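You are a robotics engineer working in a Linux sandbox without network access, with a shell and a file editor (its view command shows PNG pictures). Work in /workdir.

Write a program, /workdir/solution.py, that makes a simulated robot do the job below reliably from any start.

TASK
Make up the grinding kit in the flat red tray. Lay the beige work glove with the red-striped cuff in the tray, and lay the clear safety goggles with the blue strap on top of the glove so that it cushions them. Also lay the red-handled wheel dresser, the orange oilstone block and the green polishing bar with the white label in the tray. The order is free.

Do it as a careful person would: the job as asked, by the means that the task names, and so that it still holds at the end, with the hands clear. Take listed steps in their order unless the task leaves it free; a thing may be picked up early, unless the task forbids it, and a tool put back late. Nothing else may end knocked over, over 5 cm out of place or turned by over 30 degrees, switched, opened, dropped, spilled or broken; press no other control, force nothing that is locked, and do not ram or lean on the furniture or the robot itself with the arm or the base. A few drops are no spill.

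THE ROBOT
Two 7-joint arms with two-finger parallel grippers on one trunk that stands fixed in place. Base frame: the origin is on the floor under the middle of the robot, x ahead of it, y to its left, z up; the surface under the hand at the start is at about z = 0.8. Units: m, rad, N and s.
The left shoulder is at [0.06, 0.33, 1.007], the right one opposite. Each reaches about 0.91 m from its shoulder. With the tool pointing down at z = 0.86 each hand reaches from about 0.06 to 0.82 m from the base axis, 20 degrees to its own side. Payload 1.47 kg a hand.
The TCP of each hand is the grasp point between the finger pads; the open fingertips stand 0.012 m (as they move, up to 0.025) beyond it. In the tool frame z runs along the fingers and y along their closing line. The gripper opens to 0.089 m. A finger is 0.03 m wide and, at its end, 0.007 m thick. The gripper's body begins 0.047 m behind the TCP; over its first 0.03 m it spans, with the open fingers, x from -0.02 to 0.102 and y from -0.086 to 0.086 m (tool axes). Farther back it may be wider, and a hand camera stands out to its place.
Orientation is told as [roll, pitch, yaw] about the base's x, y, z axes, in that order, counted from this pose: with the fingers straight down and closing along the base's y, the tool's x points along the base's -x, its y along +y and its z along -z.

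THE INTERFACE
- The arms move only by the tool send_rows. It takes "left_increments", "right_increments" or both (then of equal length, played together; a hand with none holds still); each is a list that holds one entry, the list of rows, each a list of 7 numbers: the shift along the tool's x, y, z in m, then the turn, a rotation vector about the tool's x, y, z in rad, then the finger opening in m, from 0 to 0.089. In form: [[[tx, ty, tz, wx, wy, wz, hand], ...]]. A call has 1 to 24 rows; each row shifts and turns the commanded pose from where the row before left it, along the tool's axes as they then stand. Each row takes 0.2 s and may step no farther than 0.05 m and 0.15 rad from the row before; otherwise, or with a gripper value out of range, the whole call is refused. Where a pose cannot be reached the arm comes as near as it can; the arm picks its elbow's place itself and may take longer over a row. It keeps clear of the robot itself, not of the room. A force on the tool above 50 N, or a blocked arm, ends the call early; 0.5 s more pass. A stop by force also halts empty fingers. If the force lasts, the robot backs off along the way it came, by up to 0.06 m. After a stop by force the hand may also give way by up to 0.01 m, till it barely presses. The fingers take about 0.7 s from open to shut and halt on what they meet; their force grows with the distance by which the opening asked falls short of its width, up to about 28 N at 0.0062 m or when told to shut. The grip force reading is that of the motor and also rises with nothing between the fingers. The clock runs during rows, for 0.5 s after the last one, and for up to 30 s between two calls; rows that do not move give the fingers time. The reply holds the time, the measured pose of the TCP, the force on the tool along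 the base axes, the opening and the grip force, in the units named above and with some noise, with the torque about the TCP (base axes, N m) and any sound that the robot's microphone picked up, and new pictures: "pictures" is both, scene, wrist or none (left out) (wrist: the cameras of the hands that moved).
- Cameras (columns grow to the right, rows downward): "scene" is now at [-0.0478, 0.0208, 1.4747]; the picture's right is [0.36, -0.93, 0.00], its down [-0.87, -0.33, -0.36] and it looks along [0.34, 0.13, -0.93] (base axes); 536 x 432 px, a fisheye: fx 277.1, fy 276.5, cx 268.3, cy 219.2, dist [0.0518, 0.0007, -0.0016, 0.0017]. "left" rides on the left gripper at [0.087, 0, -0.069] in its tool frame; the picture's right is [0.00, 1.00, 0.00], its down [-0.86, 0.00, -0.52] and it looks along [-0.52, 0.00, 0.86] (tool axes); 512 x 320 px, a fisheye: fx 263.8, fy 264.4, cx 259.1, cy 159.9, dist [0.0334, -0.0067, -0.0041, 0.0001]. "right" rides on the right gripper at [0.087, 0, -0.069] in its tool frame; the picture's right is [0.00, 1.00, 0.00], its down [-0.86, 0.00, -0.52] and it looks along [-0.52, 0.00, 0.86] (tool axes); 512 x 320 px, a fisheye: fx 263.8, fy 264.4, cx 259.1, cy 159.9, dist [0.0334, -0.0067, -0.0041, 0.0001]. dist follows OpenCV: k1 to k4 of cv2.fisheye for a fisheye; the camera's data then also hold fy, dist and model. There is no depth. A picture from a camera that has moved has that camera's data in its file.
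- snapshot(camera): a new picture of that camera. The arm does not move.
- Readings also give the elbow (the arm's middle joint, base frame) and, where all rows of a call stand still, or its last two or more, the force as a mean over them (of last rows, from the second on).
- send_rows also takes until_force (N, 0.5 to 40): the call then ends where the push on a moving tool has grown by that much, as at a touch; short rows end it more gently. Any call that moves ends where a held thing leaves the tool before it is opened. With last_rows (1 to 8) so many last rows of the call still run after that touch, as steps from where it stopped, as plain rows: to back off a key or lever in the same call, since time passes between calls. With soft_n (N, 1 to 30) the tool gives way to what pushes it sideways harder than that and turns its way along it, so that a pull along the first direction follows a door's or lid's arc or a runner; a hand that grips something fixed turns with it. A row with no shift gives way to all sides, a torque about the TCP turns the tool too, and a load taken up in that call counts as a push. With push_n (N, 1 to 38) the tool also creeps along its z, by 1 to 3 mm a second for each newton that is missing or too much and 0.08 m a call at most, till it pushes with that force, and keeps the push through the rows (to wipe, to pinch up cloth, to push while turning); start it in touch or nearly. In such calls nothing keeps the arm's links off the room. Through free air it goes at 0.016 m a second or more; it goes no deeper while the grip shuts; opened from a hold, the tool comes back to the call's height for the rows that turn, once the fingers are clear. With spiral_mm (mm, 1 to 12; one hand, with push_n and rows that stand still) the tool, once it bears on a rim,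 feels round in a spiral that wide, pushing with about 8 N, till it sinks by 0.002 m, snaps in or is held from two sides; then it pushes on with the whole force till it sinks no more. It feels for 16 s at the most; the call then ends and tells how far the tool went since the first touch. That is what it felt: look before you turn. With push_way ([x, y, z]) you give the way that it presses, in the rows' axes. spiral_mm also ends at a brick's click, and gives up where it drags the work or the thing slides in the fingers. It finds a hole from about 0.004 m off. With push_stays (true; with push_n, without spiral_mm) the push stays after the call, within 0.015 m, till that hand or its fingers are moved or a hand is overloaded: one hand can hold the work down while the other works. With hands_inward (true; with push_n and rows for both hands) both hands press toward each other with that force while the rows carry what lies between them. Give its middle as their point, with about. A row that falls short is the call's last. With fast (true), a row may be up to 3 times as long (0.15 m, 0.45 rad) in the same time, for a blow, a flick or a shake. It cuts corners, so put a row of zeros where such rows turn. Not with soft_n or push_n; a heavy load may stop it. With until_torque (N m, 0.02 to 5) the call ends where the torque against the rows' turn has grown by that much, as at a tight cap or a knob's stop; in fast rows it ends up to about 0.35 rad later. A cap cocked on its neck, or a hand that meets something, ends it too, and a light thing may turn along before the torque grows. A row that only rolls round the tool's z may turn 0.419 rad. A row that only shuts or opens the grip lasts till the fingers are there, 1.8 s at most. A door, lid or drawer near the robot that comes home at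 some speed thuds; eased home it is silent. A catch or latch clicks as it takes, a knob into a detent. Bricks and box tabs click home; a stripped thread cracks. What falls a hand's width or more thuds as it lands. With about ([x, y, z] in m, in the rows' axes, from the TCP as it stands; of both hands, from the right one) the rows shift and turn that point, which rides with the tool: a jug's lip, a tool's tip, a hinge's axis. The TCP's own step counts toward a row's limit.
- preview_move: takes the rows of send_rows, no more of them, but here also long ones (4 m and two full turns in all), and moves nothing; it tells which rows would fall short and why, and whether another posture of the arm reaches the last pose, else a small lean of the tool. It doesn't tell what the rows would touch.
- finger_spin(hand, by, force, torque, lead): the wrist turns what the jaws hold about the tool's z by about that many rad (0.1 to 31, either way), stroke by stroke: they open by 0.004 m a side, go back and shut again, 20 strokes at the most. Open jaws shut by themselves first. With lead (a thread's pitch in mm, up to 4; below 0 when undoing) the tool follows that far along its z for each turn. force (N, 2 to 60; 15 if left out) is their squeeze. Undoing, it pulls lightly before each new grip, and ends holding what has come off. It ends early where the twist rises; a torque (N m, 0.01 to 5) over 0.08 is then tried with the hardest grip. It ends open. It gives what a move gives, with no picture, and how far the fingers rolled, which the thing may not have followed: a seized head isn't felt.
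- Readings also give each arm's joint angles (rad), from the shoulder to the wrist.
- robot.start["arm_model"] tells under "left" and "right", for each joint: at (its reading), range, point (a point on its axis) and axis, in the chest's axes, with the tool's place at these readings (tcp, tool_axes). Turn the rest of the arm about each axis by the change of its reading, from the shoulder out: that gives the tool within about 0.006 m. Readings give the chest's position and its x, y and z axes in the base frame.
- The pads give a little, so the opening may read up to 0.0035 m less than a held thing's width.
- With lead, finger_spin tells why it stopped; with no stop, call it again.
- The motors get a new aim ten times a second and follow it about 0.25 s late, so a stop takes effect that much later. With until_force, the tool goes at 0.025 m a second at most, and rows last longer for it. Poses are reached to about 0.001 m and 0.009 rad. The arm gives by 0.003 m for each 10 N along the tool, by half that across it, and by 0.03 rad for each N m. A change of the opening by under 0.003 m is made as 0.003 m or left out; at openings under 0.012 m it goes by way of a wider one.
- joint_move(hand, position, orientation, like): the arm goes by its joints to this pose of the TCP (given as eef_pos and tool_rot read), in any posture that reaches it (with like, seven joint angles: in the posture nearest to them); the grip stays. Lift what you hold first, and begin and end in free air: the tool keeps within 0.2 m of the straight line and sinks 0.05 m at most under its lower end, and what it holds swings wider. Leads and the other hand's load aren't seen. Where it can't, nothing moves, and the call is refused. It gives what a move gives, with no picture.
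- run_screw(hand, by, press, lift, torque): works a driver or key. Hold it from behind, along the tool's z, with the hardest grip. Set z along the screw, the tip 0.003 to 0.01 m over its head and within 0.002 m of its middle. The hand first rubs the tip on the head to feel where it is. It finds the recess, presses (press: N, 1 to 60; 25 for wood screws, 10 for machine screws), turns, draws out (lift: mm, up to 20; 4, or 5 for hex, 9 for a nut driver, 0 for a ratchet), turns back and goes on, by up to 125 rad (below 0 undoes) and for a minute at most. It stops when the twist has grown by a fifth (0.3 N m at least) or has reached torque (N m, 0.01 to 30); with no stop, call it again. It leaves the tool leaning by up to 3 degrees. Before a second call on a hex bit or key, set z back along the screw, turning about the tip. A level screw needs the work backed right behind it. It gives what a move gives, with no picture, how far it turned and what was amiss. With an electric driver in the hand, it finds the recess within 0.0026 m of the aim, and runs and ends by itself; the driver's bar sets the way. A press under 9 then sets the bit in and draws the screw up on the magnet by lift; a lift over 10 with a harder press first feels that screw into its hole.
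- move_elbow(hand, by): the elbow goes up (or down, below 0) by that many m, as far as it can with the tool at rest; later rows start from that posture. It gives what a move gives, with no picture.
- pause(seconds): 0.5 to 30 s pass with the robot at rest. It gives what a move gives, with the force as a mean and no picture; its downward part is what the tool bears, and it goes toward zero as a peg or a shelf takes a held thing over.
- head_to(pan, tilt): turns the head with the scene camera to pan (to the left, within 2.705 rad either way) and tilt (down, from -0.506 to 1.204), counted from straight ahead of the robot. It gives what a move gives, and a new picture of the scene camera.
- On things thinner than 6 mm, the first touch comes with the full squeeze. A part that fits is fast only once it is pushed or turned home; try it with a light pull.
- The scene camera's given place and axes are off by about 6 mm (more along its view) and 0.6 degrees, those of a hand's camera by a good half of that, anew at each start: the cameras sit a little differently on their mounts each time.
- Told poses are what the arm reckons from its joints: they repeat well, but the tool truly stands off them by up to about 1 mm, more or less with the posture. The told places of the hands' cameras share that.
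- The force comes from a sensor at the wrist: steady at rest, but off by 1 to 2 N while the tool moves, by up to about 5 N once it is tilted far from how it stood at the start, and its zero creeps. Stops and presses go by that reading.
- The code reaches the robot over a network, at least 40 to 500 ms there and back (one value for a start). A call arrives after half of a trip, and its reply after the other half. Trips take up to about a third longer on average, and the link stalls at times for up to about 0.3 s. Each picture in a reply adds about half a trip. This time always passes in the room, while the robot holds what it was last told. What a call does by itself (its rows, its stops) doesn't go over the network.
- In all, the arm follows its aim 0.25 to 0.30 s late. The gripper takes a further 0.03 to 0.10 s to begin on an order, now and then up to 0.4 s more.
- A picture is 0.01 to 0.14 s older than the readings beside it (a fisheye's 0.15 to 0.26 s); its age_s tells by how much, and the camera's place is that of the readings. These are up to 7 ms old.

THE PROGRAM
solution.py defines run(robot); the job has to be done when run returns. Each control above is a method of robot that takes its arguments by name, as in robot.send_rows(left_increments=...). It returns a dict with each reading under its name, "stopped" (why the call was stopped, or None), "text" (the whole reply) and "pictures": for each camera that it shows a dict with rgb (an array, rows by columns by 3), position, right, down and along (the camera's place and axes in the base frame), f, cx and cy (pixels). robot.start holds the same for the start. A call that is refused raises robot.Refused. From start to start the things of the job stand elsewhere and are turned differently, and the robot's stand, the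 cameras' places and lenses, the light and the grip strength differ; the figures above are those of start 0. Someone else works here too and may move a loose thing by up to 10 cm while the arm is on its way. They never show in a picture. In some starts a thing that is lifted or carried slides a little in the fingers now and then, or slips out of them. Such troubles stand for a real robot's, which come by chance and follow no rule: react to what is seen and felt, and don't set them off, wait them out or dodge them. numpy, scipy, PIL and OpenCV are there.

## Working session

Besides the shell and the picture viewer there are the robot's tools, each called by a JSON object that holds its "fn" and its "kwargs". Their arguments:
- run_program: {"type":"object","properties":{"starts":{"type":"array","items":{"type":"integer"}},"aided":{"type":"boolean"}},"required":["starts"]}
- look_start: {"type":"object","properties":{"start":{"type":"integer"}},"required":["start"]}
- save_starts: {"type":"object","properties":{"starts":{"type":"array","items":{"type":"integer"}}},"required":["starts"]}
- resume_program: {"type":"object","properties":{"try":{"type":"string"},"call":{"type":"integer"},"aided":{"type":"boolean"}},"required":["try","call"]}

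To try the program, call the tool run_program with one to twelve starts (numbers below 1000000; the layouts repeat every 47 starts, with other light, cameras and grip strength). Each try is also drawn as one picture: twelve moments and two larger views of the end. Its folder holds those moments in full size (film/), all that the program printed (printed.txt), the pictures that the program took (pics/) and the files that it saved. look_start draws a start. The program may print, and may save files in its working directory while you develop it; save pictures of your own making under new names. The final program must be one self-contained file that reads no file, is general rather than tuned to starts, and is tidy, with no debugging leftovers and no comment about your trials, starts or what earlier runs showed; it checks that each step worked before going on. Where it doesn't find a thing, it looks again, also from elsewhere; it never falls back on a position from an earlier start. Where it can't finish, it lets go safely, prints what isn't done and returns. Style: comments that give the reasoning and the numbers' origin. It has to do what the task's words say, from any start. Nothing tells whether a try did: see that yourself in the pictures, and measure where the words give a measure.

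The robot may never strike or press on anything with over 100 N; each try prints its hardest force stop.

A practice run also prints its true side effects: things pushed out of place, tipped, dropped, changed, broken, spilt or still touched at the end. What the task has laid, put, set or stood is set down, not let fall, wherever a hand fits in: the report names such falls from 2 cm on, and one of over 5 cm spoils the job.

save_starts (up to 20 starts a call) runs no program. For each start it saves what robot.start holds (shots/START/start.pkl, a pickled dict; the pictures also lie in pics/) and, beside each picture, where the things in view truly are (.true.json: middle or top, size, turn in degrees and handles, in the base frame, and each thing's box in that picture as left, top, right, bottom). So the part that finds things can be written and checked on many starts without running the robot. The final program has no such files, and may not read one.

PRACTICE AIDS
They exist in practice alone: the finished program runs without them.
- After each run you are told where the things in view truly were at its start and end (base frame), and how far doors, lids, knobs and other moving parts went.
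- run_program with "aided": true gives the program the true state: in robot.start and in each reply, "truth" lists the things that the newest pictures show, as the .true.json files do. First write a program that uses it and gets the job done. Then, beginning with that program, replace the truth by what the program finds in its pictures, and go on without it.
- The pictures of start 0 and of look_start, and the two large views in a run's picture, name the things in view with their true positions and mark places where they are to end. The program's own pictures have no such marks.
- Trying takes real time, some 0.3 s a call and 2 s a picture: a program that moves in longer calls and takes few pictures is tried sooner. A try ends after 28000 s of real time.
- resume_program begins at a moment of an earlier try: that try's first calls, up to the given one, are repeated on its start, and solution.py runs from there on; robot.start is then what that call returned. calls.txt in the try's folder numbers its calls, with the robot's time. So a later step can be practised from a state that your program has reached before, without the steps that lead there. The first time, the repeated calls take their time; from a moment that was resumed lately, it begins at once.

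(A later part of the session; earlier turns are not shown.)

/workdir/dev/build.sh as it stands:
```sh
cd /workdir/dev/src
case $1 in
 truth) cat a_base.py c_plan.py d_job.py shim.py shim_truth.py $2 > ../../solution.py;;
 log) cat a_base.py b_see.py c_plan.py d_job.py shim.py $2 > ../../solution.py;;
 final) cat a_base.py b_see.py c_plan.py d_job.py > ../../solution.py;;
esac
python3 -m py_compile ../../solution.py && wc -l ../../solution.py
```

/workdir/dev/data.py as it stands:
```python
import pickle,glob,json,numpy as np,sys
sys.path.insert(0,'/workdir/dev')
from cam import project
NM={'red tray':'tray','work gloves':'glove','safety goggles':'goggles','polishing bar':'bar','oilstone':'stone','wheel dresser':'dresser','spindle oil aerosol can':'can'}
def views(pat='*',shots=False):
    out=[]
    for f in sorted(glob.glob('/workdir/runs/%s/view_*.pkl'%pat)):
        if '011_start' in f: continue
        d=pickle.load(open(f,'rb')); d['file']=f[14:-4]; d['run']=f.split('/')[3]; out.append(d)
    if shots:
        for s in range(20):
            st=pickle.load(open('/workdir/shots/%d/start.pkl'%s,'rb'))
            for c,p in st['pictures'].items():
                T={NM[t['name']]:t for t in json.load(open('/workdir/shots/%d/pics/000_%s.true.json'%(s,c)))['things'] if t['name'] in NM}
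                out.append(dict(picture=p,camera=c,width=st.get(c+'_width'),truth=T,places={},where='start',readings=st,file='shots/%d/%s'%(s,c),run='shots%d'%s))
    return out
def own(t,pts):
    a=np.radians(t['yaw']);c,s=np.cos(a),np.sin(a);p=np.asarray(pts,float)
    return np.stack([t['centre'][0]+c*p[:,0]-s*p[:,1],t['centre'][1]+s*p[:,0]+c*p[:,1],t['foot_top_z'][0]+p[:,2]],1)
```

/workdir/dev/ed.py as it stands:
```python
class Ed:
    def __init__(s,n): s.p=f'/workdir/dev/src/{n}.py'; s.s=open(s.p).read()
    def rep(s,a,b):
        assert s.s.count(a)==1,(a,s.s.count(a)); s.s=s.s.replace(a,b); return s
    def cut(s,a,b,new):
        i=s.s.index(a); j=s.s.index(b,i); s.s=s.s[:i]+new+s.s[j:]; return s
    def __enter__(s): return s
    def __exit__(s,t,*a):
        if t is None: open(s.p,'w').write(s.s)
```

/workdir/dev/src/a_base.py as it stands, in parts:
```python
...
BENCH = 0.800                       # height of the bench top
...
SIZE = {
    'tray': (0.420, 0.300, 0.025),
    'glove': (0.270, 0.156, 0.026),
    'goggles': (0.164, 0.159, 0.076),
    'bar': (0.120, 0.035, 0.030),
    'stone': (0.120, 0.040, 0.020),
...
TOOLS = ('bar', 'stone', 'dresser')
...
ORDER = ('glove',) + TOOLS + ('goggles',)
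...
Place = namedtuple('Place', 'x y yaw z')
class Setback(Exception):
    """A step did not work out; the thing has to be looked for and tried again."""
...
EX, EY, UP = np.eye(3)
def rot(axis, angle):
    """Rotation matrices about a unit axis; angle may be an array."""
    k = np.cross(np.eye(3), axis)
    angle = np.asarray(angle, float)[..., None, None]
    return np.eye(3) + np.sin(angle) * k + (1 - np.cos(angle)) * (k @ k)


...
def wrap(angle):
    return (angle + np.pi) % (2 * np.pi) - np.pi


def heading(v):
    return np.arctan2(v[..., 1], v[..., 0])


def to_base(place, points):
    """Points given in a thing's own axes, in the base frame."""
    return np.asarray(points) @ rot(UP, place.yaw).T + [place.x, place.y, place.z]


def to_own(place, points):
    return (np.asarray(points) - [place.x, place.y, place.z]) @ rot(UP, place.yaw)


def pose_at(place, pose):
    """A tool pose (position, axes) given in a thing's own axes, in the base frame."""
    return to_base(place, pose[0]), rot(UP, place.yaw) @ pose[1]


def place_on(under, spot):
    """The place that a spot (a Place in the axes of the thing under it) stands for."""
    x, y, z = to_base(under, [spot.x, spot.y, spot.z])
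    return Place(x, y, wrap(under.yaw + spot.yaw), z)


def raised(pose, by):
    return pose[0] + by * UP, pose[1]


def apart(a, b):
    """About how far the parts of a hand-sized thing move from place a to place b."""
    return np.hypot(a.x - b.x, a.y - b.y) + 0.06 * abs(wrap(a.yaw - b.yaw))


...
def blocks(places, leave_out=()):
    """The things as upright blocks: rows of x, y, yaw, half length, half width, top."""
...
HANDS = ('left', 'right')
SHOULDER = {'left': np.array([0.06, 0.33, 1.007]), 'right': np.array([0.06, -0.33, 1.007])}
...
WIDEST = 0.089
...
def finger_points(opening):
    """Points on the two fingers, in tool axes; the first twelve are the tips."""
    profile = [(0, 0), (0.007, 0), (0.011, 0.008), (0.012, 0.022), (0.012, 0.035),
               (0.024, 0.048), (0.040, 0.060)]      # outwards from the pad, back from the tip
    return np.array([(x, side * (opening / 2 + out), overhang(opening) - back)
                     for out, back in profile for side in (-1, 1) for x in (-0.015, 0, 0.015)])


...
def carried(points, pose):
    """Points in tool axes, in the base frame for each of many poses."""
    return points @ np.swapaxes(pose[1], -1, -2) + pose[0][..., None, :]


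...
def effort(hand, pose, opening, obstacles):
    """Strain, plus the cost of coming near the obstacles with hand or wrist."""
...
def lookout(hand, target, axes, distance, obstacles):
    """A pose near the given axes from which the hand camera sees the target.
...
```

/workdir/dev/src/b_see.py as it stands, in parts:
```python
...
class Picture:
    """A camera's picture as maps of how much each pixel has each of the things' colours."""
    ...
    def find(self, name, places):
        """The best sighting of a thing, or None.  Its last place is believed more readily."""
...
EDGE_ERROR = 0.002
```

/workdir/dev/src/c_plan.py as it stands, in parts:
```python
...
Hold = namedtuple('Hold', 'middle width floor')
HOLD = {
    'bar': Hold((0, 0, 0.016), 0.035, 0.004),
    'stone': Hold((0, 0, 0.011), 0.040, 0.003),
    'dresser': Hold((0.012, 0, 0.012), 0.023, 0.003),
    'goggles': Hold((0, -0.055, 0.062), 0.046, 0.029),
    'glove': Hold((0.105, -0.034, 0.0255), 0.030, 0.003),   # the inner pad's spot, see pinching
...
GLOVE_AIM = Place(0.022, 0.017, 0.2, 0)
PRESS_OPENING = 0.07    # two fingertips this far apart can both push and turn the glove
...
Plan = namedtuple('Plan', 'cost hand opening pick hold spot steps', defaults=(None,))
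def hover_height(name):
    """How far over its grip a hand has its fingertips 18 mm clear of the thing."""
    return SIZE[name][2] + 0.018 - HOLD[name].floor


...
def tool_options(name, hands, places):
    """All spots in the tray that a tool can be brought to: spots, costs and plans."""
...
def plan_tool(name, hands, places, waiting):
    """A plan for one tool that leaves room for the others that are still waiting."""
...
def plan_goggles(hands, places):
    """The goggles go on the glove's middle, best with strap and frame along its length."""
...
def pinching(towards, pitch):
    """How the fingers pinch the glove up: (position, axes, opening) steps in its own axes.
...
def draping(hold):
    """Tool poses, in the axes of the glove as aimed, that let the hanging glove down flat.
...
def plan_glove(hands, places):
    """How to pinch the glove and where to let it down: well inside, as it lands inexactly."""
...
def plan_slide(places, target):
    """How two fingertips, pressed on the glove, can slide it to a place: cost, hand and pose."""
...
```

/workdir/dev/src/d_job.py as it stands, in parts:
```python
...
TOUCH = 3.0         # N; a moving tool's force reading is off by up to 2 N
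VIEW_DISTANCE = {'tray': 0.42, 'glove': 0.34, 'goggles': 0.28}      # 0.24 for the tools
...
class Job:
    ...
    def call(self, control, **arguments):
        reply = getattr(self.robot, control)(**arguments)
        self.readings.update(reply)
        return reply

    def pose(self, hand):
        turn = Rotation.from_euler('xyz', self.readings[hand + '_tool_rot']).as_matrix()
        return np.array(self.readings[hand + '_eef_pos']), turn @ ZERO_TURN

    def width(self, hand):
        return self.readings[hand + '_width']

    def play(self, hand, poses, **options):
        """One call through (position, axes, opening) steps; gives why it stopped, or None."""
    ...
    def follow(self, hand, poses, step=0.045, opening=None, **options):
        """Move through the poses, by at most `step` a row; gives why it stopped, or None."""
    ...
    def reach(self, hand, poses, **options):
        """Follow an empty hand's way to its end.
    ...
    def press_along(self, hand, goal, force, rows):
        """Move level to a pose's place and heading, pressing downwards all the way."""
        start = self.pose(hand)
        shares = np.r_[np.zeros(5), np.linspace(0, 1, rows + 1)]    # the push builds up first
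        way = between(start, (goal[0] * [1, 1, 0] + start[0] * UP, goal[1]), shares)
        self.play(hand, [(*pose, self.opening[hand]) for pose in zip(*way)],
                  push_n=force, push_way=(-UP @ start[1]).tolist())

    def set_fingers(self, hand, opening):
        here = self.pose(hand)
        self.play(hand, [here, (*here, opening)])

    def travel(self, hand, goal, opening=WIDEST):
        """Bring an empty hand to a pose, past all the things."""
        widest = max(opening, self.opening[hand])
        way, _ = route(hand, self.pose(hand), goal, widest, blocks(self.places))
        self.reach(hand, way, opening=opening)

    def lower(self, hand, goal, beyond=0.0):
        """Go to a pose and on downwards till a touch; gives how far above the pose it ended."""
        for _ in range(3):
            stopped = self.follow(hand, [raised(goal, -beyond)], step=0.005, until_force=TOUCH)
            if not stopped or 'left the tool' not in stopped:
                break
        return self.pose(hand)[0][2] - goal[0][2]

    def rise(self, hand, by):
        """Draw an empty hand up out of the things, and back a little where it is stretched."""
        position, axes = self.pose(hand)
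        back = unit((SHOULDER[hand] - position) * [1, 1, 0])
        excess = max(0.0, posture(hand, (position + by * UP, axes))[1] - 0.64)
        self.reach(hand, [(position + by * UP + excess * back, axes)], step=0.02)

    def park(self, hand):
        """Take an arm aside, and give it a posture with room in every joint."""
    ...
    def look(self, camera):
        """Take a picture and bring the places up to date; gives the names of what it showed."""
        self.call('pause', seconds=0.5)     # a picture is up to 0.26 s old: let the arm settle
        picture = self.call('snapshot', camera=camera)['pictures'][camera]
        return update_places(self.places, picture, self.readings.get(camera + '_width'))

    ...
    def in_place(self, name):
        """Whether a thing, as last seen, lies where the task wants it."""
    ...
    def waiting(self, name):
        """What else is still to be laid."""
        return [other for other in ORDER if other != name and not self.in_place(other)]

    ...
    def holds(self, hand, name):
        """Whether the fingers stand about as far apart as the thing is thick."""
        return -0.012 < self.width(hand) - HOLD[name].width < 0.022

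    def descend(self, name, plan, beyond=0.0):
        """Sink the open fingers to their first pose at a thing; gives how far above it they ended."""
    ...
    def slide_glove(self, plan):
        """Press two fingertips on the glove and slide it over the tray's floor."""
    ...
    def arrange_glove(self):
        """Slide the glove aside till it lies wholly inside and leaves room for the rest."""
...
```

View /workdir/dev/v/a.png

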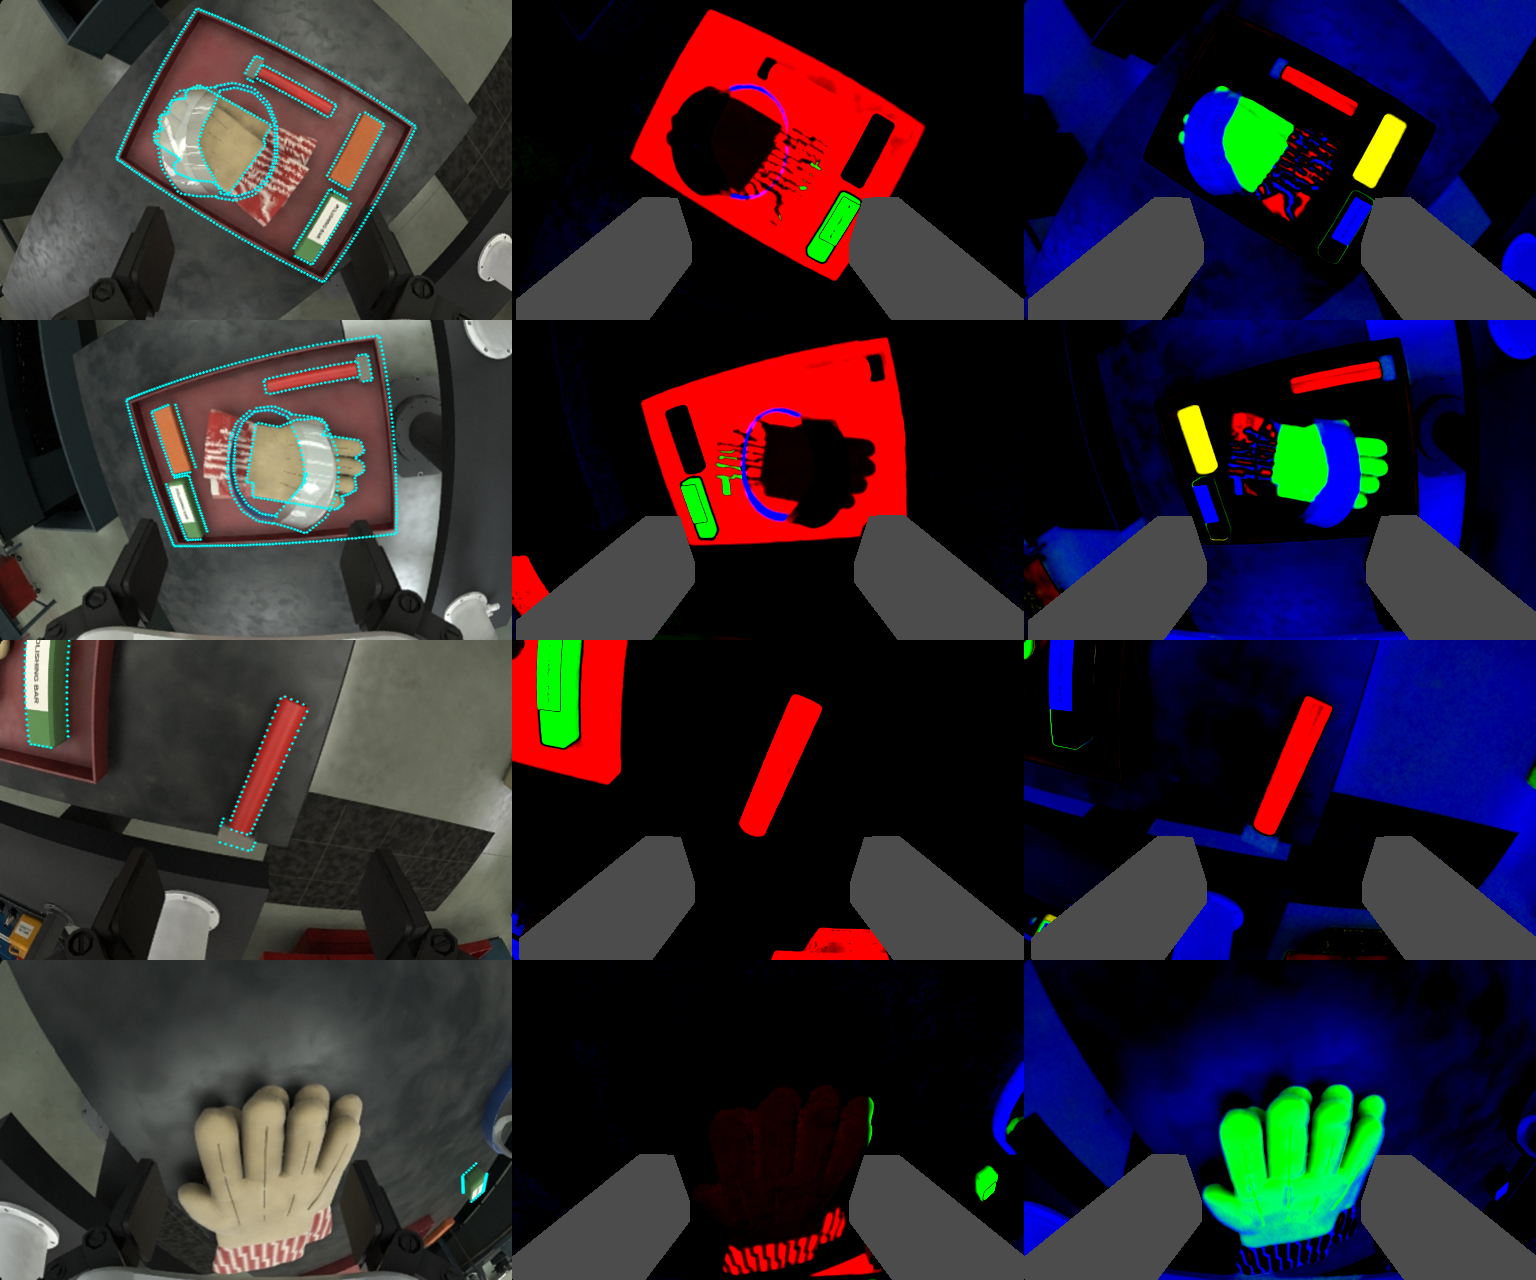

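```bash
cd /workdir/dev && python3 - <<'E'
from ed import Ed
with Ed('b_see') as e:
    e.cut('    def __init__(self, camera, fingers','        rgb = cv2','''    def __init__(self, camera, mount=None, fingers=()):
        """camera: a picture as the robot gives it.  fingers: sets of points that hide things."""
        self.camera = camera
        self.aim(np.zeros(6) if mount is None else mount)
''')
    e.rep('''    def pixels(self, points):''','''    def aim(self, mount):
        """Set the camera's pose: as told, plus the mount's shift and turn in its own axes."""
        told = np.array([self.camera[axis] for axis in ('right', 'down', 'along')]).T
        self.eye = self.camera['position'] + told @ mount[:3]
        self.axes = told @ Rotation.from_rotvec(mount[3:]).as_matrix()

    def pixels(self, points):''')
    e.rep("def mount_error(cameras, fingers, tray):","def mount_error(pictures, tray):")
    e.rep("""        for camera, hidden in zip(cameras, fingers):
            picture = Picture(camera, hidden, mount)
""","""        for picture in pictures:
            picture.aim(mount)
""")
    e.rep("EDGE_ERROR = 0.002\n","")
    e.rep("""            rows.append(weights[:, None] * np.c_[-drift @ picture.axes, -np.cross(rays, drift) @ picture.axes,
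                                                 slopes, width, misses] / EDGE_ERROR)
""","""            row = np.c_[-drift @ picture.axes, np.cross(drift, rays) @ picture.axes, slopes, width, misses]
            rows.append(weights[:, None] * row / 0.002)     # an edge is good to 2 mm
""")
with Ed('a_base') as e:
    e.cut("GLOVE_SHAPE = ","TOOLS =","""GLOVE_SHAPE = np.array([(-0.125, 0.082), (-0.042, 0.064), (0.055, 0.083), (0.062, 0.060),
                        (0.115, 0.058), (0.133, 0.015), (0.128, -0.030), (0.100, -0.064),
                        (-0.045, -0.064), (-0.125, -0.084), (-0.135, -0.030)])
""")
with Ed('c_plan') as e:
    e.rep("Hold((0.105, -0.034, 0.0255), 0.030, 0.003)","Hold((0.095, -0.030, 0.0255), 0.030, 0.003)")
    e.rep("def pinching(towards, pitch):","def pinching(towards, pitch, shift=0.0):")
    e.rep("""        lean = rot(EX, -np.arcsin((inner[2] - floor) / opening))
""","""        lean = rot(UP, -GLOVE_SLANT) @ rot(EX, -np.arcsin((inner[2] - floor) / opening))
""")
    e.rep("position = inner + corner + opening","position = inner + shift * EX + corner + opening")
    e.rep("GLOVE_SAG = 0.070 ","GLOVE_SLANT = 0.15\nGLOVE_SAG = 0.070 ")
    e.rep("""[(0, 0), (0, 0.15), (0, 0.3), (0, 0.45),
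                                                            (0, -0.15), (np.pi, 0), (np.pi, 0.15)]""","[(0, 0), (0, 0.15), (np.pi, 0), (np.pi, 0.15)]")
    e.rep("pick = steps[0][0] + 0.026 * EY, steps[0][1] ","pick = steps[0][0] + rot(UP, -GLOVE_SLANT) @ (0.026 * EY), steps[0][1] ")
with Ed('d_job') as e:
    e.rep("DRAPE_FORCE = 4","DRAPE_FORCE = 10")
    e.rep("        self.places = {}        # where each thing was last seen\n","""        self.mounts = {}        # each hand camera's error, see mount_error
        self.places = {}        # where each thing was last seen
        self.doubts = {}        # how far off each place that was seen may be
""")
    e.cut("    def look(self, camera):","    # ---- one thing",'''    def photograph(self, hand):
        self.call('pause', seconds=0.5)     # a picture is up to 0.26 s old: let the arm settle
        camera = self.call('snapshot', camera=hand)['pictures'][hand]
        points = finger_points(self.width(hand))
        fingers = [carried(points[side * points[:, 1] > 0], self.pose(hand)) for side in (-1, 1)]
        return Picture(camera, self.mounts.get(hand), fingers)

    def note(self, picture, names=tuple(SIZE)):
        """Bring the places up to date; gives the names of what the picture shows.

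        A look from afar does not overrule a closer one, unless the thing has plainly moved.
        """
        seen = set()
        for name in names:
            sighting, old = picture.find(name, self.places), self.places.get(name)
            if sighting:
                seen.add(name)
                if (sighting.doubt < max(0.008, 1.3 * self.doubts.get(old, 1))
                        or apart(old, sighting.place) > 3 * sighting.doubt):
                    self.places[name], self.doubts[sighting.place] = sighting.place, sighting.doubt
        return seen

    def survey(self):
        for hand in HANDS:
            self.park(hand)
        self.call('head_to', pan=0.2, tilt=0.85)    # this takes in the whole bench
        self.call('pause', seconds=0.5)
        self.note(Picture(self.call('snapshot', camera='scene')['pictures']['scene']))

    def view(self, hand, place, distance, towards=None):
        """A hand camera's picture of a place; towards: a heading for the hand's camera side."""
        self.park(other(hand))
        axes = tool_axes(heading(self.pose(hand)[1][:, 0]) if towards is None else towards)
        target = to_base(place, 0.012 * UP)
        self.travel(hand, lookout(hand, target, axes, distance, blocks(self.places)))
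        return self.photograph(hand)

    def locate(self, name):
        """A thing's place.  If unknown, it is looked for from the head, then from each hand."""
        if name not in self.places:
            self.survey()
        for x, y in ((0.6, 0.0), (0.7, 0.45), (0.4, 0.4), (0.7, -0.35), (0.4, -0.3)):
            if name not in self.places:
                self.note(self.view(HANDS[y < 0], Place(x, y, 0, BENCH), 0.45))
        if name not in self.places:
            raise Setback(f'the {name} is not to be seen')
        return self.places[name]

    def inspect(self, hand, name, towards=None):
        """Measure a thing from close by; gives the names of all that the picture showed."""
        for _ in range(3):
            place = self.locate(name)
            seen = self.note(self.view(hand, place, VIEW_DISTANCE.get(name, 0.24), towards))
            if name not in seen:
                del self.places[name]
            elif np.hypot(self.places[name].x - place.x, self.places[name].y - place.y) < 0.05:
                return seen
        raise Setback(f'the {name} is not to be seen from close by')

    def calibrate(self, hand):
        """Find a hand camera's error, which is 5 mm at the bench, from three looks at the tray."""
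        for _ in range(2):
            tray = self.locate('tray')
            outwards = heading(to_base(tray, 0 * UP) - SHOULDER[hand])
            pictures = [self.view(hand, tray, VIEW_DISTANCE['tray'], outwards + turn)
                        for turn in (1.5, 0, -1.5)]
            trays = [picture.find('tray', self.places) for picture in pictures]
            if all(trays) and all(apart(t.place, trays[1].place) < 0.03 for t in trays):    # it lay still
                self.mounts[hand] = mount_error(pictures, trays[1].place)
            for picture in pictures:
                self.note(picture)
            if hand in self.mounts:
                return

''')
    e.cut("    def plan(self, name, hands):","    def holds(",'''    def plan(self, name, hands=HANDS):
        self.locate(name)
        self.locate('glove' if name == 'goggles' else 'tray')
        if name == 'glove':
            return plan_glove(hands, self.places)
        if name == 'goggles':
            return plan_goggles(hands, self.places)
        return plan_tool(name, hands, self.places, self.waiting(name))

    def approach(self, name):
        """Measure a thing, plan, and bring the open hand over it.

        Someone may move the thing meanwhile, so a last look has to show it still there.
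        That look is too close to measure by; if it is in doubt, the thing is measured anew.
        """
        plan, before = self.plan(name), None
        for _ in range(4):
            if plan:
                self.inspect(plan.hand, name, heading(pose_at(self.places[name], plan.pick)[1][:, 0]))
            else:
                self.inspect(nearer_hand(self.places[name]), name)
            plan, place = self.plan(name), self.places[name]
            if plan is None:
                raise Setback(f'there is no way to grip the {name} and set it down')
            self.park(other(plan.hand))
            self.travel(plan.hand, raised(pose_at(place, plan.pick), hover_height(name)), plan.opening)
            sighting = self.photograph(plan.hand).find(name, self.places)
            if any(witness and apart(witness, place) < 0.012
                   for witness in (sighting and sighting.place, before)):
                return plan
            before = place
        raise Setback(f'the {name} does not stay where it was seen')

''')
    e.rep("        self.park(HANDS[hand == 'left'])\n        self.travel(hand, raised(start, 0.04)","        self.park(other(hand))\n        self.travel(hand, raised(start, 0.04)")
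    e.rep("""            self.places.pop(name, None)
            raise Setback(f'the {name} slipped out of the fingers')""","""            self.places[name] = Place(*self.pose(hand)[0][:2], 0, BENCH)    # to be looked for here
            raise Setback(f'the {name} slipped out of the fingers')""")
    e.rep("""        self.inspect(plan.hand, 'tray')
        if name == 'glove':
            self.arrange_glove()
""","""        if name not in self.inspect(plan.hand, 'tray'):
            self.inspect(plan.hand, name)
        if name == 'glove':
            self.arrange_glove()
""")
    e.rep("""        self.inspect('left', 'tray')
""","""        for hand in ('right', 'left'):
            self.calibrate(hand)
""")
    e.rep("return [other for other in ORDER if other != name and not self.in_place(other)]","return [thing for thing in ORDER if thing != name and not self.in_place(thing)]")
with Ed('a_base') as e:
    e.rep('''def tool_axes(''','''def other(hand):
    return HANDS[hand == 'left']


def nearer_hand(place):
    return HANDS[int(place.y < 0)]


def tool_axes(''')
with Ed('c_plan') as e:
    e.rep("""    others = [other for other in waiting if other in TOOLS and other != name and other in places]
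    options = {other: tool_options(other, HANDS, places) for other in others}
""","""    options = {tool: tool_options(tool, HANDS, places) for tool in waiting
               if tool in TOOLS and tool in places}
""")
E
cat > src/shim.py <<'E'


# ---- DEV logging
import pickle, sys, time, io
np.set_printoptions(precision=3, suppress=True, linewidth=200)
_NM={'red tray':'tray','work gloves':'glove','safety goggles':'goggles','polishing bar':'bar','oilstone':'stone','wheel dresser':'dresser','spindle oil aerosol can':'can'}
_truth={}; _n=[0]
def _stack():
    f=sys._getframe(2); out=[]
    while f and f.f_code.co_name!='work' and len(out)<9:
        if f.f_code.co_name not in ('play','follow','call','_call','_w','photograph','<listcomp>'): out.append(f.f_code.co_name)
        f=f.f_back
    return '<'.join(out[:3])
_call0=Job.call
def _call(self,control,**a):
    r=_call0(self,control,**a); _n[0]+=1
    h=a.get('hand') or ('left' if 'left_increments' in a else 'right' if 'right_increments' in a else None)
    if h:
        n=len(a.get(h+'_increments',[[]])[0]); o={k:v for k,v in a.items() if k in('until_force','push_n')}
        print('%3d %6.1f %s %-28s n%-2d %s p %s r %s F %s w %.4f q %s %s'%(_n[0],r['clock'],h[0],_stack(),n,''.join(k[0]+str(v) for k,v in o.items()),r[h+'_eef_pos'],np.round(r[h+'_tool_rot'],2).tolist(),r[h+'_force'],r[h+'_width'],np.round(r[h+'_joint angles'],1).tolist(),('STOP '+r['stopped'][:110]) if r['stopped'] else ''))
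        for t in r.get('truth') or []:
            if t['name']=='work gloves' and 'glove' in _stack(): print('      GLOVE',t['centre'],t['yaw'],t['tilt'],t['foot_top_z'])
        for line in r['text'].split('\n'):
            if any(w in line.lower() for w in ('sound','thud','short','heard')): print('      TEXT',line[:200])
    if r.get('pictures') and control=='snapshot':
        _truth.clear()
        for t in r.get('truth') or []:
            if t['name'] in _NM: _truth[_NM[t['name']]]=t
            elif t['name']=='tray': _truth.setdefault('tray',dict(centre=t['top'],yaw=t['yaw'],foot_top_z=[0.8,0.825],tilt=0))
            else: print('      OTHER',t)
        for c,p in r['pictures'].items():
            if not globals().get('MOCK'): pickle.dump(dict(picture=p,camera=c,width=self.readings.get(c+'_width'),truth=dict(_truth),mount=self.mounts.get(c),places={k:tuple(v) for k,v in self.places.items()},where=_stack(),readings={k:v for k,v in self.readings.items() if k not in('pictures','truth','text')}),open('view_%03d_%s.pkl'%(_n[0],c),'wb'))
            print('%3d %6.1f PICTURE %s %s'%(_n[0],self.readings['clock'],c,_stack()),' '.join('%s(%.3f %.3f %d z%.3f-%.3f t%d)'%(k,*t['centre'][:2],t['yaw'],*t['foot_top_z'],t['tilt']) for k,t in _truth.items()))
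    return r
Job.call=_call
_find0=Picture.find
def _find(self,name,places,*a,**k):
    s=_find0(self,name,places,*a,**k); old=places.get(name)
    if s and (old is None or apart(old,s.place)>0.006 and s.doubt<0.012 or apart(old,s.place)>0.03): print('      SEEN %s %.3f %.3f %.0f z%.3f shown %.2f match %.2f doubt %.0f moved %.0f'%(name,*s.place[:2],np.degrees(s.place.yaw),s.place.z,s.shown,s.match,s.doubt*1e3,apart(old,s.place)*1e3 if old else -1))
    return s
Picture.find=_find
_me0=mount_error
def mount_error(*a):
    m=_me0(*a); print('    MOUNT',(m[:3]*1e3).round(1),np.degrees(m[3:]).round(2)); return m
_plan0=Job.plan
def _plan(self,name,*a,**k):
    t=time.time(); p=_plan0(self,name,*a,**k)
    ang=lambda R:np.round([np.arcsin(np.clip(R[2,0]/np.hypot(R[2,0],R[2,2]),-1,1)),np.arcsin(R[2,1]),heading(R[:,1])+np.pi/2],2)
    if p is None: print('    PLAN',name,'NONE',np.array(self.places[name]))
    else:
        tg=place_on(self.places['glove' if name=='goggles' else 'tray'],p.spot)
        print('    PLAN %s %s %s cost %.1f open %.3f pick %s hold %s at %s spot %s target %.3f %.3f %d (%.1fs)'%(name,np.array(self.places[name]),p.hand,p.cost,p.opening,ang(p.pick[1]),ang(p.hold[1]),p.hold[0],np.array(p.spot)[:3],tg.x,tg.y,np.degrees(tg.yaw),time.time()-t))
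    return p
Job.plan=_plan
_arr0=plan_arranging
def plan_arranging(places,*a):
    t=time.time(); p=_arr0(places,*a); g=places['glove']; tr=places['tray']
    print('    ARRANGE from',to_own(tr,[g.x,g.y,0])[:2],'%.0f'%np.degrees(wrap(g.yaw-tr.yaw)),p and (p.hand,round(p.cost,1),np.array(p.spot)[:3]),'(%.1fs)'%(time.time()-t))
    return p
_route0=route
def route(*a,**k):
    w,c=_route0(*a,**k)
    if c>12: print('    ROUTE cost %.1f'%c,a[1][0],'->',a[2][0])
    return w,c
_run0=run
def run(robot):
    # the full log goes to a file; only setbacks are printed
    buf=io.StringIO()
    try:
        with contextlib.redirect_stdout(buf): _run0(robot)
    finally:
        open('log.txt','w').write(buf.getvalue())
        for line in buf.getvalue().split('\n'):
            if line and not line[0] in ' 0123456789': print(line[:330])
E
sed -i "s/def picture(d): return .*/def picture(d): return Picture(d['picture'],d['mount'] if d.get('mount') is not None else MOUNTS.get((d['run'][4:],d['camera'])),fingers(d))/" ev.py
cat > x15.py <<'E'

def gt(job):
    t=[t for t in job.readings['truth'] if t['name']=='work gloves'][0]
    return Place(*t['centre'][:2],np.radians(t['yaw']),BENCH),t
def _run(robot):
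    global GLOVE_SLANT
    job=Job(robot); job.survey(); h='left'; job.calibrate(h)
    rng=np.random.default_rng(int(abs(np.sum(robot.start['pictures']['scene']['rgb'].astype(int))))+SEED)
    job.inspect(h,'glove'); g0=job.places['glove']; g0=g0._replace(x=max(g0.x,0.45))
    for trial in range(NT):
        g=job.places['glove']
        if apart(g,g0)>0.03:
            tr=job.places['tray']; spot=Place(*to_own(tr,[g0.x,g0.y,0])[:2],g0.yaw-tr.yaw,0)
            c,hand,press=plan_slide(job.places,g0)
            if hand: job.slide_glove(Plan(c,hand,PRESS_OPENING,press,press,spot))
            job.inspect(h,'glove'); g=job.places['glove']
        t=gt(job)[1]
        if t['foot_top_z'][1]>0.832 or t['tilt']>10: print('> NOT FLAT',t['foot_top_z']); break
        ob=blocks(job.places,['glove'])
        for _ in range(30):
            u,v,GLOVE_SLANT,tw,pi,push=draw(rng)
            HOLD['glove']=HOLD['glove']._replace(middle=(u,v,0.0255))
            steps=pinching(tw,pi); pick=steps[0][0]+rot(UP,-GLOVE_SLANT)@(0.026*EY),steps[0][1]
            if max(effort(h,pose_at(g,p),WIDEST,ob) for p in (pick,steps[-1],raised(steps[-1],0.11)))<4: break
        else: print('> no option'); break
        tag='u %.0f v %.0f sl %.2f tw %d pi %.2f push %d'%(u*1e3,v*1e3,GLOVE_SLANT,tw,pi,push)
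        plan=Plan(0,h,WIDEST,pick,steps[-1][:2],None,steps)
        job.travel(h,raised(pose_at(g,pick),0.04)); ta=gt(job)[0]
        if np.hypot(ta.x-g.x,ta.y-g.y)>0.02: job.inspect(h,'glove'); continue
        try: short=job.descend('glove',plan,beyond=0.008)
        except Setback as s: print('  @ TOP',tag); job.rise(h,0.05); job.inspect(h,'glove'); continue
        job.reach(h,[raised(pose_at(g,p),short+0.003) for p in (pick,steps[0])],step=0.004)
        p1,_=gt(job); o1=to_own(ta,to_base(p1,[u,0.055,0]))
        job.play(h,[steps[0]]*4+steps,push_n=float(push)); w1=job.width(h); t1=gt(job)[1]
        job.set_fingers(h,0); w2=job.width(h); f2=job.readings[h+'_force'][2]
        start=job.pose(h); job.follow(h,[raised(start,0.03)],step=0.01)
        tent=gt(job)[1]['tilt']>30
        if tent: job.follow(h,[raised(start,0.115)],step=0.012)
        p3,t3=gt(job); w3=job.width(h); ok=t3['foot_top_z'][0]>0.81
        job.call('pause',seconds=0.5); job.call('snapshot',camera=h); F=job.readings[h+'_force'][2]; Tq=np.array(job.readings[h+'_wrist_torque'])@rot(UP,g.yaw)
        line='@ %s %s | sh %.1f pushed %.0f w %.0f t %d w %.0f F %.0f w %.1f low %.0f yaw %.0f F %.1f T %.2f'%('OK ' if ok else 'DRP' if tent else 'BAD',tag,short*1e3,(0.055-o1[1])*1e3,w1*1e3,t1['tilt'],w2*1e3,f2,w3*1e3,(t3['foot_top_z'][0]-0.8)*1e3,np.degrees(wrap(p3.yaw-g.yaw)),F,Tq[1])
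        if tent:
            above,landed,down=(pose_at(place_on(g0,GLOVE_AIM),p) for p in draping(plan.hold))
            job.follow(h,[above],step=0.02); job.follow(h,[landed],step=0.01,until_force=TOUCH)
            job.press_along(h,down,10.0,19); d1=job.pose(h)[0][2]-down[0][2]
            d2=job.lower(h,down)
            job.set_fingers(h,0.07); job.rise(h,0.07); job.places['glove']=g0
        else: job.lower(h,start); job.set_fingers(h,0.07); job.rise(h,0.05)
        try: job.inspect(h,'glove')
        except Setback: print('> unseen',line); break
        p4=job.places['glove']; t4=gt(job)[1]
        line+=' -> %s %.0f top %.0f'%(np.round(to_own(g0 if tent else g,[p4.x,p4.y,0])[:2]*1000).astype(int).tolist(),np.degrees(wrap(p4.yaw-g0.yaw)),(t4['foot_top_z'][1]-0.8)*1e3)
        print('  '+line)
_run0=_run
SEED=0; NT=8
def draw(rng):
    return rng.choice([0.079,0.086,0.093,0.100]),rng.choice([-0.030,-0.036]),rng.choice([0.15,0.3]),rng.choice([0,np.pi]),0,8
E
bash build.sh log ../x15.py
```

```text
1449 ../../solution.py
```

{"fn": "run_program", "kwargs": {"starts": [2,9,10,12,15,17,56,57,59,62,1,7], "aided": true}}

```text
start 2: the program ran to its end; ended at 355 s after 181 calls; force stops 0; side effects: none; picture: runs/028_start2/film.png
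truly, at the start (base frame, m): work gloves middle [0.503, 0.3, 0.813], turned 50.0 degrees; tray top [0.623, -0.16, 0.802], turned -90.0 degrees; safety goggles middle [0.797, 0.354, 0.837], turned -8.0 degrees; wheel dresser middle [0.425, -0.455, 0.812], turned 175.0 degrees; oilstone middle [0.842, -0.445, 0.81], turned 103.0 degrees; polishing bar middle [0.725, 0.148, 0.815], turned 84.0 degrees; red tray middle [0.623, -0.16, 0.812], turned -90.0 degrees
truly, at the end (base frame, m): work gloves middle [0.501, 0.293, 0.813], turned 52.0 degrees; tray top [0.623, -0.16, 0.802], turned -90.0 degrees; safety goggles middle [0.797, 0.354, 0.837], turned -8.0 degrees; wheel dresser middle [0.425, -0.455, 0.812], turned 175.0 degrees; oilstone middle [0.842, -0.445, 0.81], turned 103.0 degrees; polishing bar middle [0.725, 0.148, 0.815], turned 84.0 degrees; spindle oil aerosol can middle [0.721, 0.67, 0.92], turned 60.0 degrees

start 9: the program ran to its end; ended at 429 s after 201 calls; force stops 0; side effects: none; picture: runs/028_start9/film.png
truly, at the start (base frame, m): work gloves middle [0.531, 0.381, 0.813], turned 3.0 degrees; tray top [0.766, -0.077, 0.802], turned 9.0 degrees; safety goggles middle [0.777, 0.593, 0.837], turned -179.0 degrees; wheel dresser middle [0.461, -0.331, 0.812], turned 157.0 degrees; oilstone middle [0.766, -0.355, 0.81], turned -47.0 degrees; polishing bar middle [0.744, 0.265, 0.815], turned -98.0 degrees; red tray middle [0.766, -0.077, 0.812], turned 9.0 degrees
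truly, at the end (base frame, m): work gloves middle [0.517, 0.409, 0.813], turned -12.0 degrees; tray top [0.766, -0.077, 0.802], turned 9.0 degrees; safety goggles middle [0.777, 0.593, 0.837], turned -179.0 degrees; wheel dresser middle [0.461, -0.331, 0.812], turned 157.0 degrees; oilstone middle [0.766, -0.355, 0.81], turned -47.0 degrees; polishing bar middle [0.744, 0.265, 0.815], turned -98.0 degrees

start 10: the program ran to its end; ended at 444 s after 193 calls; force stops 0; side effects: none; picture: runs/028_start10/film.png
truly, at the start (base frame, m): work gloves middle [0.539, 0.402, 0.813], turned 94.0 degrees; tray top [0.612, -0.069, 0.802], turned 176.0 degrees; safety goggles middle [0.818, 0.453, 0.837], turned -119.0 degrees; wheel dresser middle [0.604, -0.298, 0.812], turned 170.0 degrees; oilstone middle [0.81, -0.323, 0.81], turned 170.0 degrees; polishing bar middle [0.715, 0.236, 0.815], turned -110.0 degrees; red tray middle [0.612, -0.069, 0.812], turned 176.0 degrees
truly, at the end (base frame, m): work gloves middle [0.517, 0.397, 0.813], turned 82.0 degrees; tray top [0.612, -0.069, 0.802], turned 176.0 degrees; safety goggles middle [0.818, 0.453, 0.837], turned -119.0 degrees; wheel dresser middle [0.604, -0.298, 0.812], turned 170.0 degrees; oilstone middle [0.81, -0.323, 0.81], turned 170.0 degrees; polishing bar middle [0.715, 0.236, 0.815], turned -110.0 degrees

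start 12: the program ran to its end; ended at 345 s after 167 calls; force stops 0; side effects: none; picture: runs/028_start12/film.png
truly, at the start (base frame, m): work gloves middle [0.525, 0.254, 0.813], turned -172.0 degrees; tray top [0.621, -0.088, 0.802], turned 171.0 degrees; safety goggles middle [0.629, 0.574, 0.837], turned 174.0 degrees; wheel dresser middle [0.472, -0.368, 0.812], turned -7.0 degrees; oilstone middle [0.664, -0.41, 0.81], turned -43.0 degrees; polishing bar middle [0.817, 0.239, 0.815], turned -131.0 degrees; red tray middle [0.621, -0.088, 0.812], turned 171.0 degrees
truly, at the end (base frame, m): work gloves middle [0.535, 0.32, 0.813], turned -171.0 degrees; tray top [0.621, -0.088, 0.802], turned 171.0 degrees; safety goggles middle [0.629, 0.574, 0.837], turned 174.0 degrees; wheel dresser middle [0.472, -0.368, 0.812], turned -7.0 degrees; oilstone middle [0.664, -0.41, 0.81], turned -43.0 degrees; polishing bar middle [0.817, 0.239, 0.815], turned -131.0 degrees; red tray middle [0.621, -0.088, 0.812], turned 171.0 degrees

start 15: the program ran to its end; ended at 385 s after 174 calls; force stops 0; side effects: none; picture: runs/028_start15/film.png
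truly, at the start (base frame, m): work gloves middle [0.55, 0.436, 0.813], turned -73.0 degrees; tray top [0.547, -0.123, 0.802], turned 5.0 degrees; safety goggles middle [0.791, 0.447, 0.837], turned 18.0 degrees; wheel dresser middle [0.488, -0.411, 0.812], turned -20.0 degrees; oilstone middle [0.833, -0.387, 0.81], turned 28.0 degrees; polishing bar middle [0.801, 0.165, 0.815], turned 80.0 degrees; red tray middle [0.547, -0.123, 0.812], turned 5.0 degrees
truly, at the end (base frame, m): work gloves middle [0.545, 0.437, 0.813], turned -72.0 degrees; tray top [0.547, -0.123, 0.802], turned 5.0 degrees; safety goggles middle [0.791, 0.447, 0.837], turned 18.0 degrees; wheel dresser middle [0.488, -0.411, 0.812], turned -20.0 degrees; oilstone middle [0.833, -0.387, 0.81], turned 28.0 degrees; polishing bar middle [0.801, 0.165, 0.815], turned 80.0 degrees; spindle oil aerosol can middle [0.581, 0.72, 0.92], turned 60.0 degrees

start 17: the program ran to its end; ended at 390 s after 183 calls; force stops 0; side effects: none; picture: runs/028_start17/film.png
truly, at the start (base frame, m): work gloves middle [0.491, 0.302, 0.813], turned 36.0 degrees; tray top [0.56, -0.081, 0.802], turned 17.0 degrees; safety goggles middle [0.776, 0.507, 0.837], turned -33.0 degrees; wheel dresser middle [0.598, -0.414, 0.812], turned 174.0 degrees; oilstone middle [0.78, -0.387, 0.81], turned 118.0 degrees; polishing bar middle [0.844, 0.273, 0.815], turned -38.0 degrees; red tray middle [0.56, -0.081, 0.812], turned 17.0 degrees
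truly, at the end (base frame, m): work gloves middle [0.489, 0.309, 0.813], turned 31.0 degrees; tray top [0.56, -0.081, 0.802], turned 17.0 degrees; safety goggles middle [0.776, 0.507, 0.837], turned -33.0 degrees; wheel dresser middle [0.598, -0.414, 0.812], turned 174.0 degrees; oilstone middle [0.78, -0.387, 0.81], turned 118.0 degrees; polishing bar middle [0.844, 0.273, 0.815], turned -38.0 degrees; spindle oil aerosol can middle [0.744, 0.72, 0.92], turned 60.0 degrees

start 56: the program ran to its end; ended at 213 s after 106 calls; force stops 0; side effects: none; picture: runs/028_start56/film.png
truly, at the start (base frame, m): work gloves middle [0.531, 0.381, 0.813], turned 3.0 degrees; tray top [0.766, -0.077, 0.802], turned 9.0 degrees; safety goggles middle [0.777, 0.593, 0.837], turned -179.0 degrees; wheel dresser middle [0.461, -0.331, 0.812], turned 157.0 degrees; oilstone middle [0.766, -0.355, 0.81], turned -47.0 degrees; polishing bar middle [0.744, 0.265, 0.815], turned -98.0 degrees; red tray middle [0.766, -0.077, 0.812], turned 9.0 degrees
truly, at the end (base frame, m): work gloves middle [0.531, 0.388, 0.827], turned 0.0 degrees; tray top [0.766, -0.077, 0.802], turned 9.0 degrees; safety goggles middle [0.777, 0.593, 0.837], turned -179.0 degrees; wheel dresser middle [0.461, -0.331, 0.812], turned 157.0 degrees; oilstone middle [0.766, -0.355, 0.81], turned -47.0 degrees; polishing bar middle [0.744, 0.265, 0.815], turned -98.0 degrees
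> NOT FLAT [0.791, 0.863]

start 57: the program ran to its end; ended at 476 s after 216 calls; force stops 0; side effects: none; picture: runs/028_start57/film.png
truly, at the start (base frame, m): work gloves middle [0.539, 0.402, 0.813], turned 94.0 degrees; tray top [0.612, -0.069, 0.802], turned 176.0 degrees; safety goggles middle [0.818, 0.453, 0.837], turned -119.0 degrees; wheel dresser middle [0.604, -0.298, 0.812], turned 170.0 degrees; oilstone middle [0.81, -0.323, 0.81], turned 170.0 degrees; polishing bar middle [0.715, 0.236, 0.815], turned -110.0 degrees; red tray middle [0.612, -0.069, 0.812], turned 176.0 degrees
truly, at the end (base frame, m): work gloves middle [0.598, 0.392, 0.813], turned 91.0 degrees; tray top [0.612, -0.069, 0.802], turned 176.0 degrees; safety goggles middle [0.818, 0.453, 0.837], turned -119.0 degrees; wheel dresser middle [0.604, -0.298, 0.812], turned 170.0 degrees; oilstone middle [0.81, -0.323, 0.81], turned 170.0 degrees; polishing bar middle [0.715, 0.236, 0.815], turned -110.0 degrees

start 59: the program ran to its end; ended at 418 s after 198 calls; force stops 0; side effects: none; picture: runs/028_start59/film.png
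truly, at the start (base frame, m): work gloves middle [0.525, 0.254, 0.813], turned -172.0 degrees; tray top [0.621, -0.088, 0.802], turned 171.0 degrees; safety goggles middle [0.629, 0.574, 0.837], turned 174.0 degrees; wheel dresser middle [0.472, -0.368, 0.812], turned -7.0 degrees; oilstone middle [0.664, -0.41, 0.81], turned -43.0 degrees; polishing bar middle [0.817, 0.239, 0.815], turned -131.0 degrees; red tray middle [0.621, -0.088, 0.812], turned 171.0 degrees
truly, at the end (base frame, m): work gloves middle [0.527, 0.228, 0.813], turned 177.0 degrees; tray top [0.621, -0.088, 0.802], turned 171.0 degrees; safety goggles middle [0.629, 0.574, 0.837], turned 174.0 degrees; wheel dresser middle [0.472, -0.368, 0.812], turned -7.0 degrees; oilstone middle [0.664, -0.41, 0.81], turned -43.0 degrees; polishing bar middle [0.817, 0.239, 0.815], turned -131.0 degrees; red tray middle [0.621, -0.088, 0.812], turned 171.0 degrees

start 62: the program ran to its end; ended at 390 s after 187 calls; force stops 0; side effects: none; picture: runs/028_start62/film.png
truly, at the start (base frame, m): work gloves middle [0.55, 0.436, 0.813], turned -73.0 degrees; tray top [0.547, -0.123, 0.802], turned 5.0 degrees; safety goggles middle [0.791, 0.447, 0.837], turned 18.0 degrees; wheel dresser middle [0.488, -0.411, 0.812], turned -20.0 degrees; oilstone middle [0.833, -0.387, 0.81], turned 28.0 degrees; polishing bar middle [0.801, 0.165, 0.815], turned 80.0 degrees; red tray middle [0.547, -0.123, 0.812], turned 5.0 degrees
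truly, at the end (base frame, m): work gloves middle [0.565, 0.437, 0.813], turned -80.0 degrees; tray top [0.547, -0.123, 0.802], turned 5.0 degrees; safety goggles middle [0.791, 0.447, 0.837], turned 18.0 degrees; wheel dresser middle [0.488, -0.411, 0.812], turned -20.0 degrees; oilstone middle [0.833, -0.387, 0.81], turned 28.0 degrees; polishing bar middle [0.801, 0.165, 0.815], turned 80.0 degrees; spindle oil aerosol can middle [0.581, 0.72, 0.92], turned 60.0 degrees

start 1: the program ran to its end; ended at 403 s after 189 calls; force stops 0; side effects: none; picture: runs/028_start1/film.png
truly, at the start (base frame, m): work gloves middle [0.457, 0.437, 0.813], turned 53.0 degrees; tray top [0.676, -0.052, 0.802], turned 10.0 degrees; safety goggles middle [0.768, 0.412, 0.837], turned 74.0 degrees; wheel dresser middle [0.532, -0.34, 0.812], turned 11.0 degrees; oilstone middle [0.772, -0.309, 0.81], turned 173.0 degrees; polishing bar middle [0.685, 0.196, 0.815], turned -26.0 degrees; red tray middle [0.676, -0.052, 0.812], turned 10.0 degrees
truly, at the end (base frame, m): work gloves middle [0.459, 0.439, 0.813], turned 53.0 degrees; tray top [0.676, -0.052, 0.802], turned 10.0 degrees; safety goggles middle [0.768, 0.412, 0.837], turned 74.0 degrees; wheel dresser middle [0.532, -0.34, 0.812], turned 11.0 degrees; oilstone middle [0.772, -0.309, 0.81], turned 173.0 degrees; polishing bar middle [0.685, 0.196, 0.815], turned -26.0 degrees; spindle oil aerosol can middle [0.651, 0.77, 0.92], turned 60.0 degrees

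start 7: the program ran to its end; ended at 425 s after 189 calls; force stops 0; side effects: none; picture: runs/028_start7/film.png
truly, at the start (base frame, m): work gloves middle [0.513, 0.222, 0.813], turned -16.0 degrees; tray top [0.622, -0.083, 0.802], turned -176.0 degrees; safety goggles middle [0.711, 0.463, 0.837], turned -42.0 degrees; wheel dresser middle [0.644, -0.412, 0.812], turned 27.0 degrees; oilstone middle [0.805, -0.403, 0.81], turned -117.0 degrees; polishing bar middle [0.878, 0.152, 0.815], turned -132.0 degrees; red tray middle [0.622, -0.083, 0.812], turned -176.0 degrees
truly, at the end (base frame, m): work gloves middle [0.51, 0.228, 0.813], turned -24.0 degrees; tray top [0.622, -0.083, 0.802], turned -176.0 degrees; safety goggles middle [0.711, 0.463, 0.837], turned -42.0 degrees; wheel dresser middle [0.644, -0.412, 0.812], turned 27.0 degrees; oilstone middle [0.805, -0.403, 0.81], turned -117.0 degrees; polishing bar middle [0.878, 0.152, 0.815], turned -132.0 degrees; red tray middle [0.622, -0.083, 0.812], turned -176.0 degrees
```

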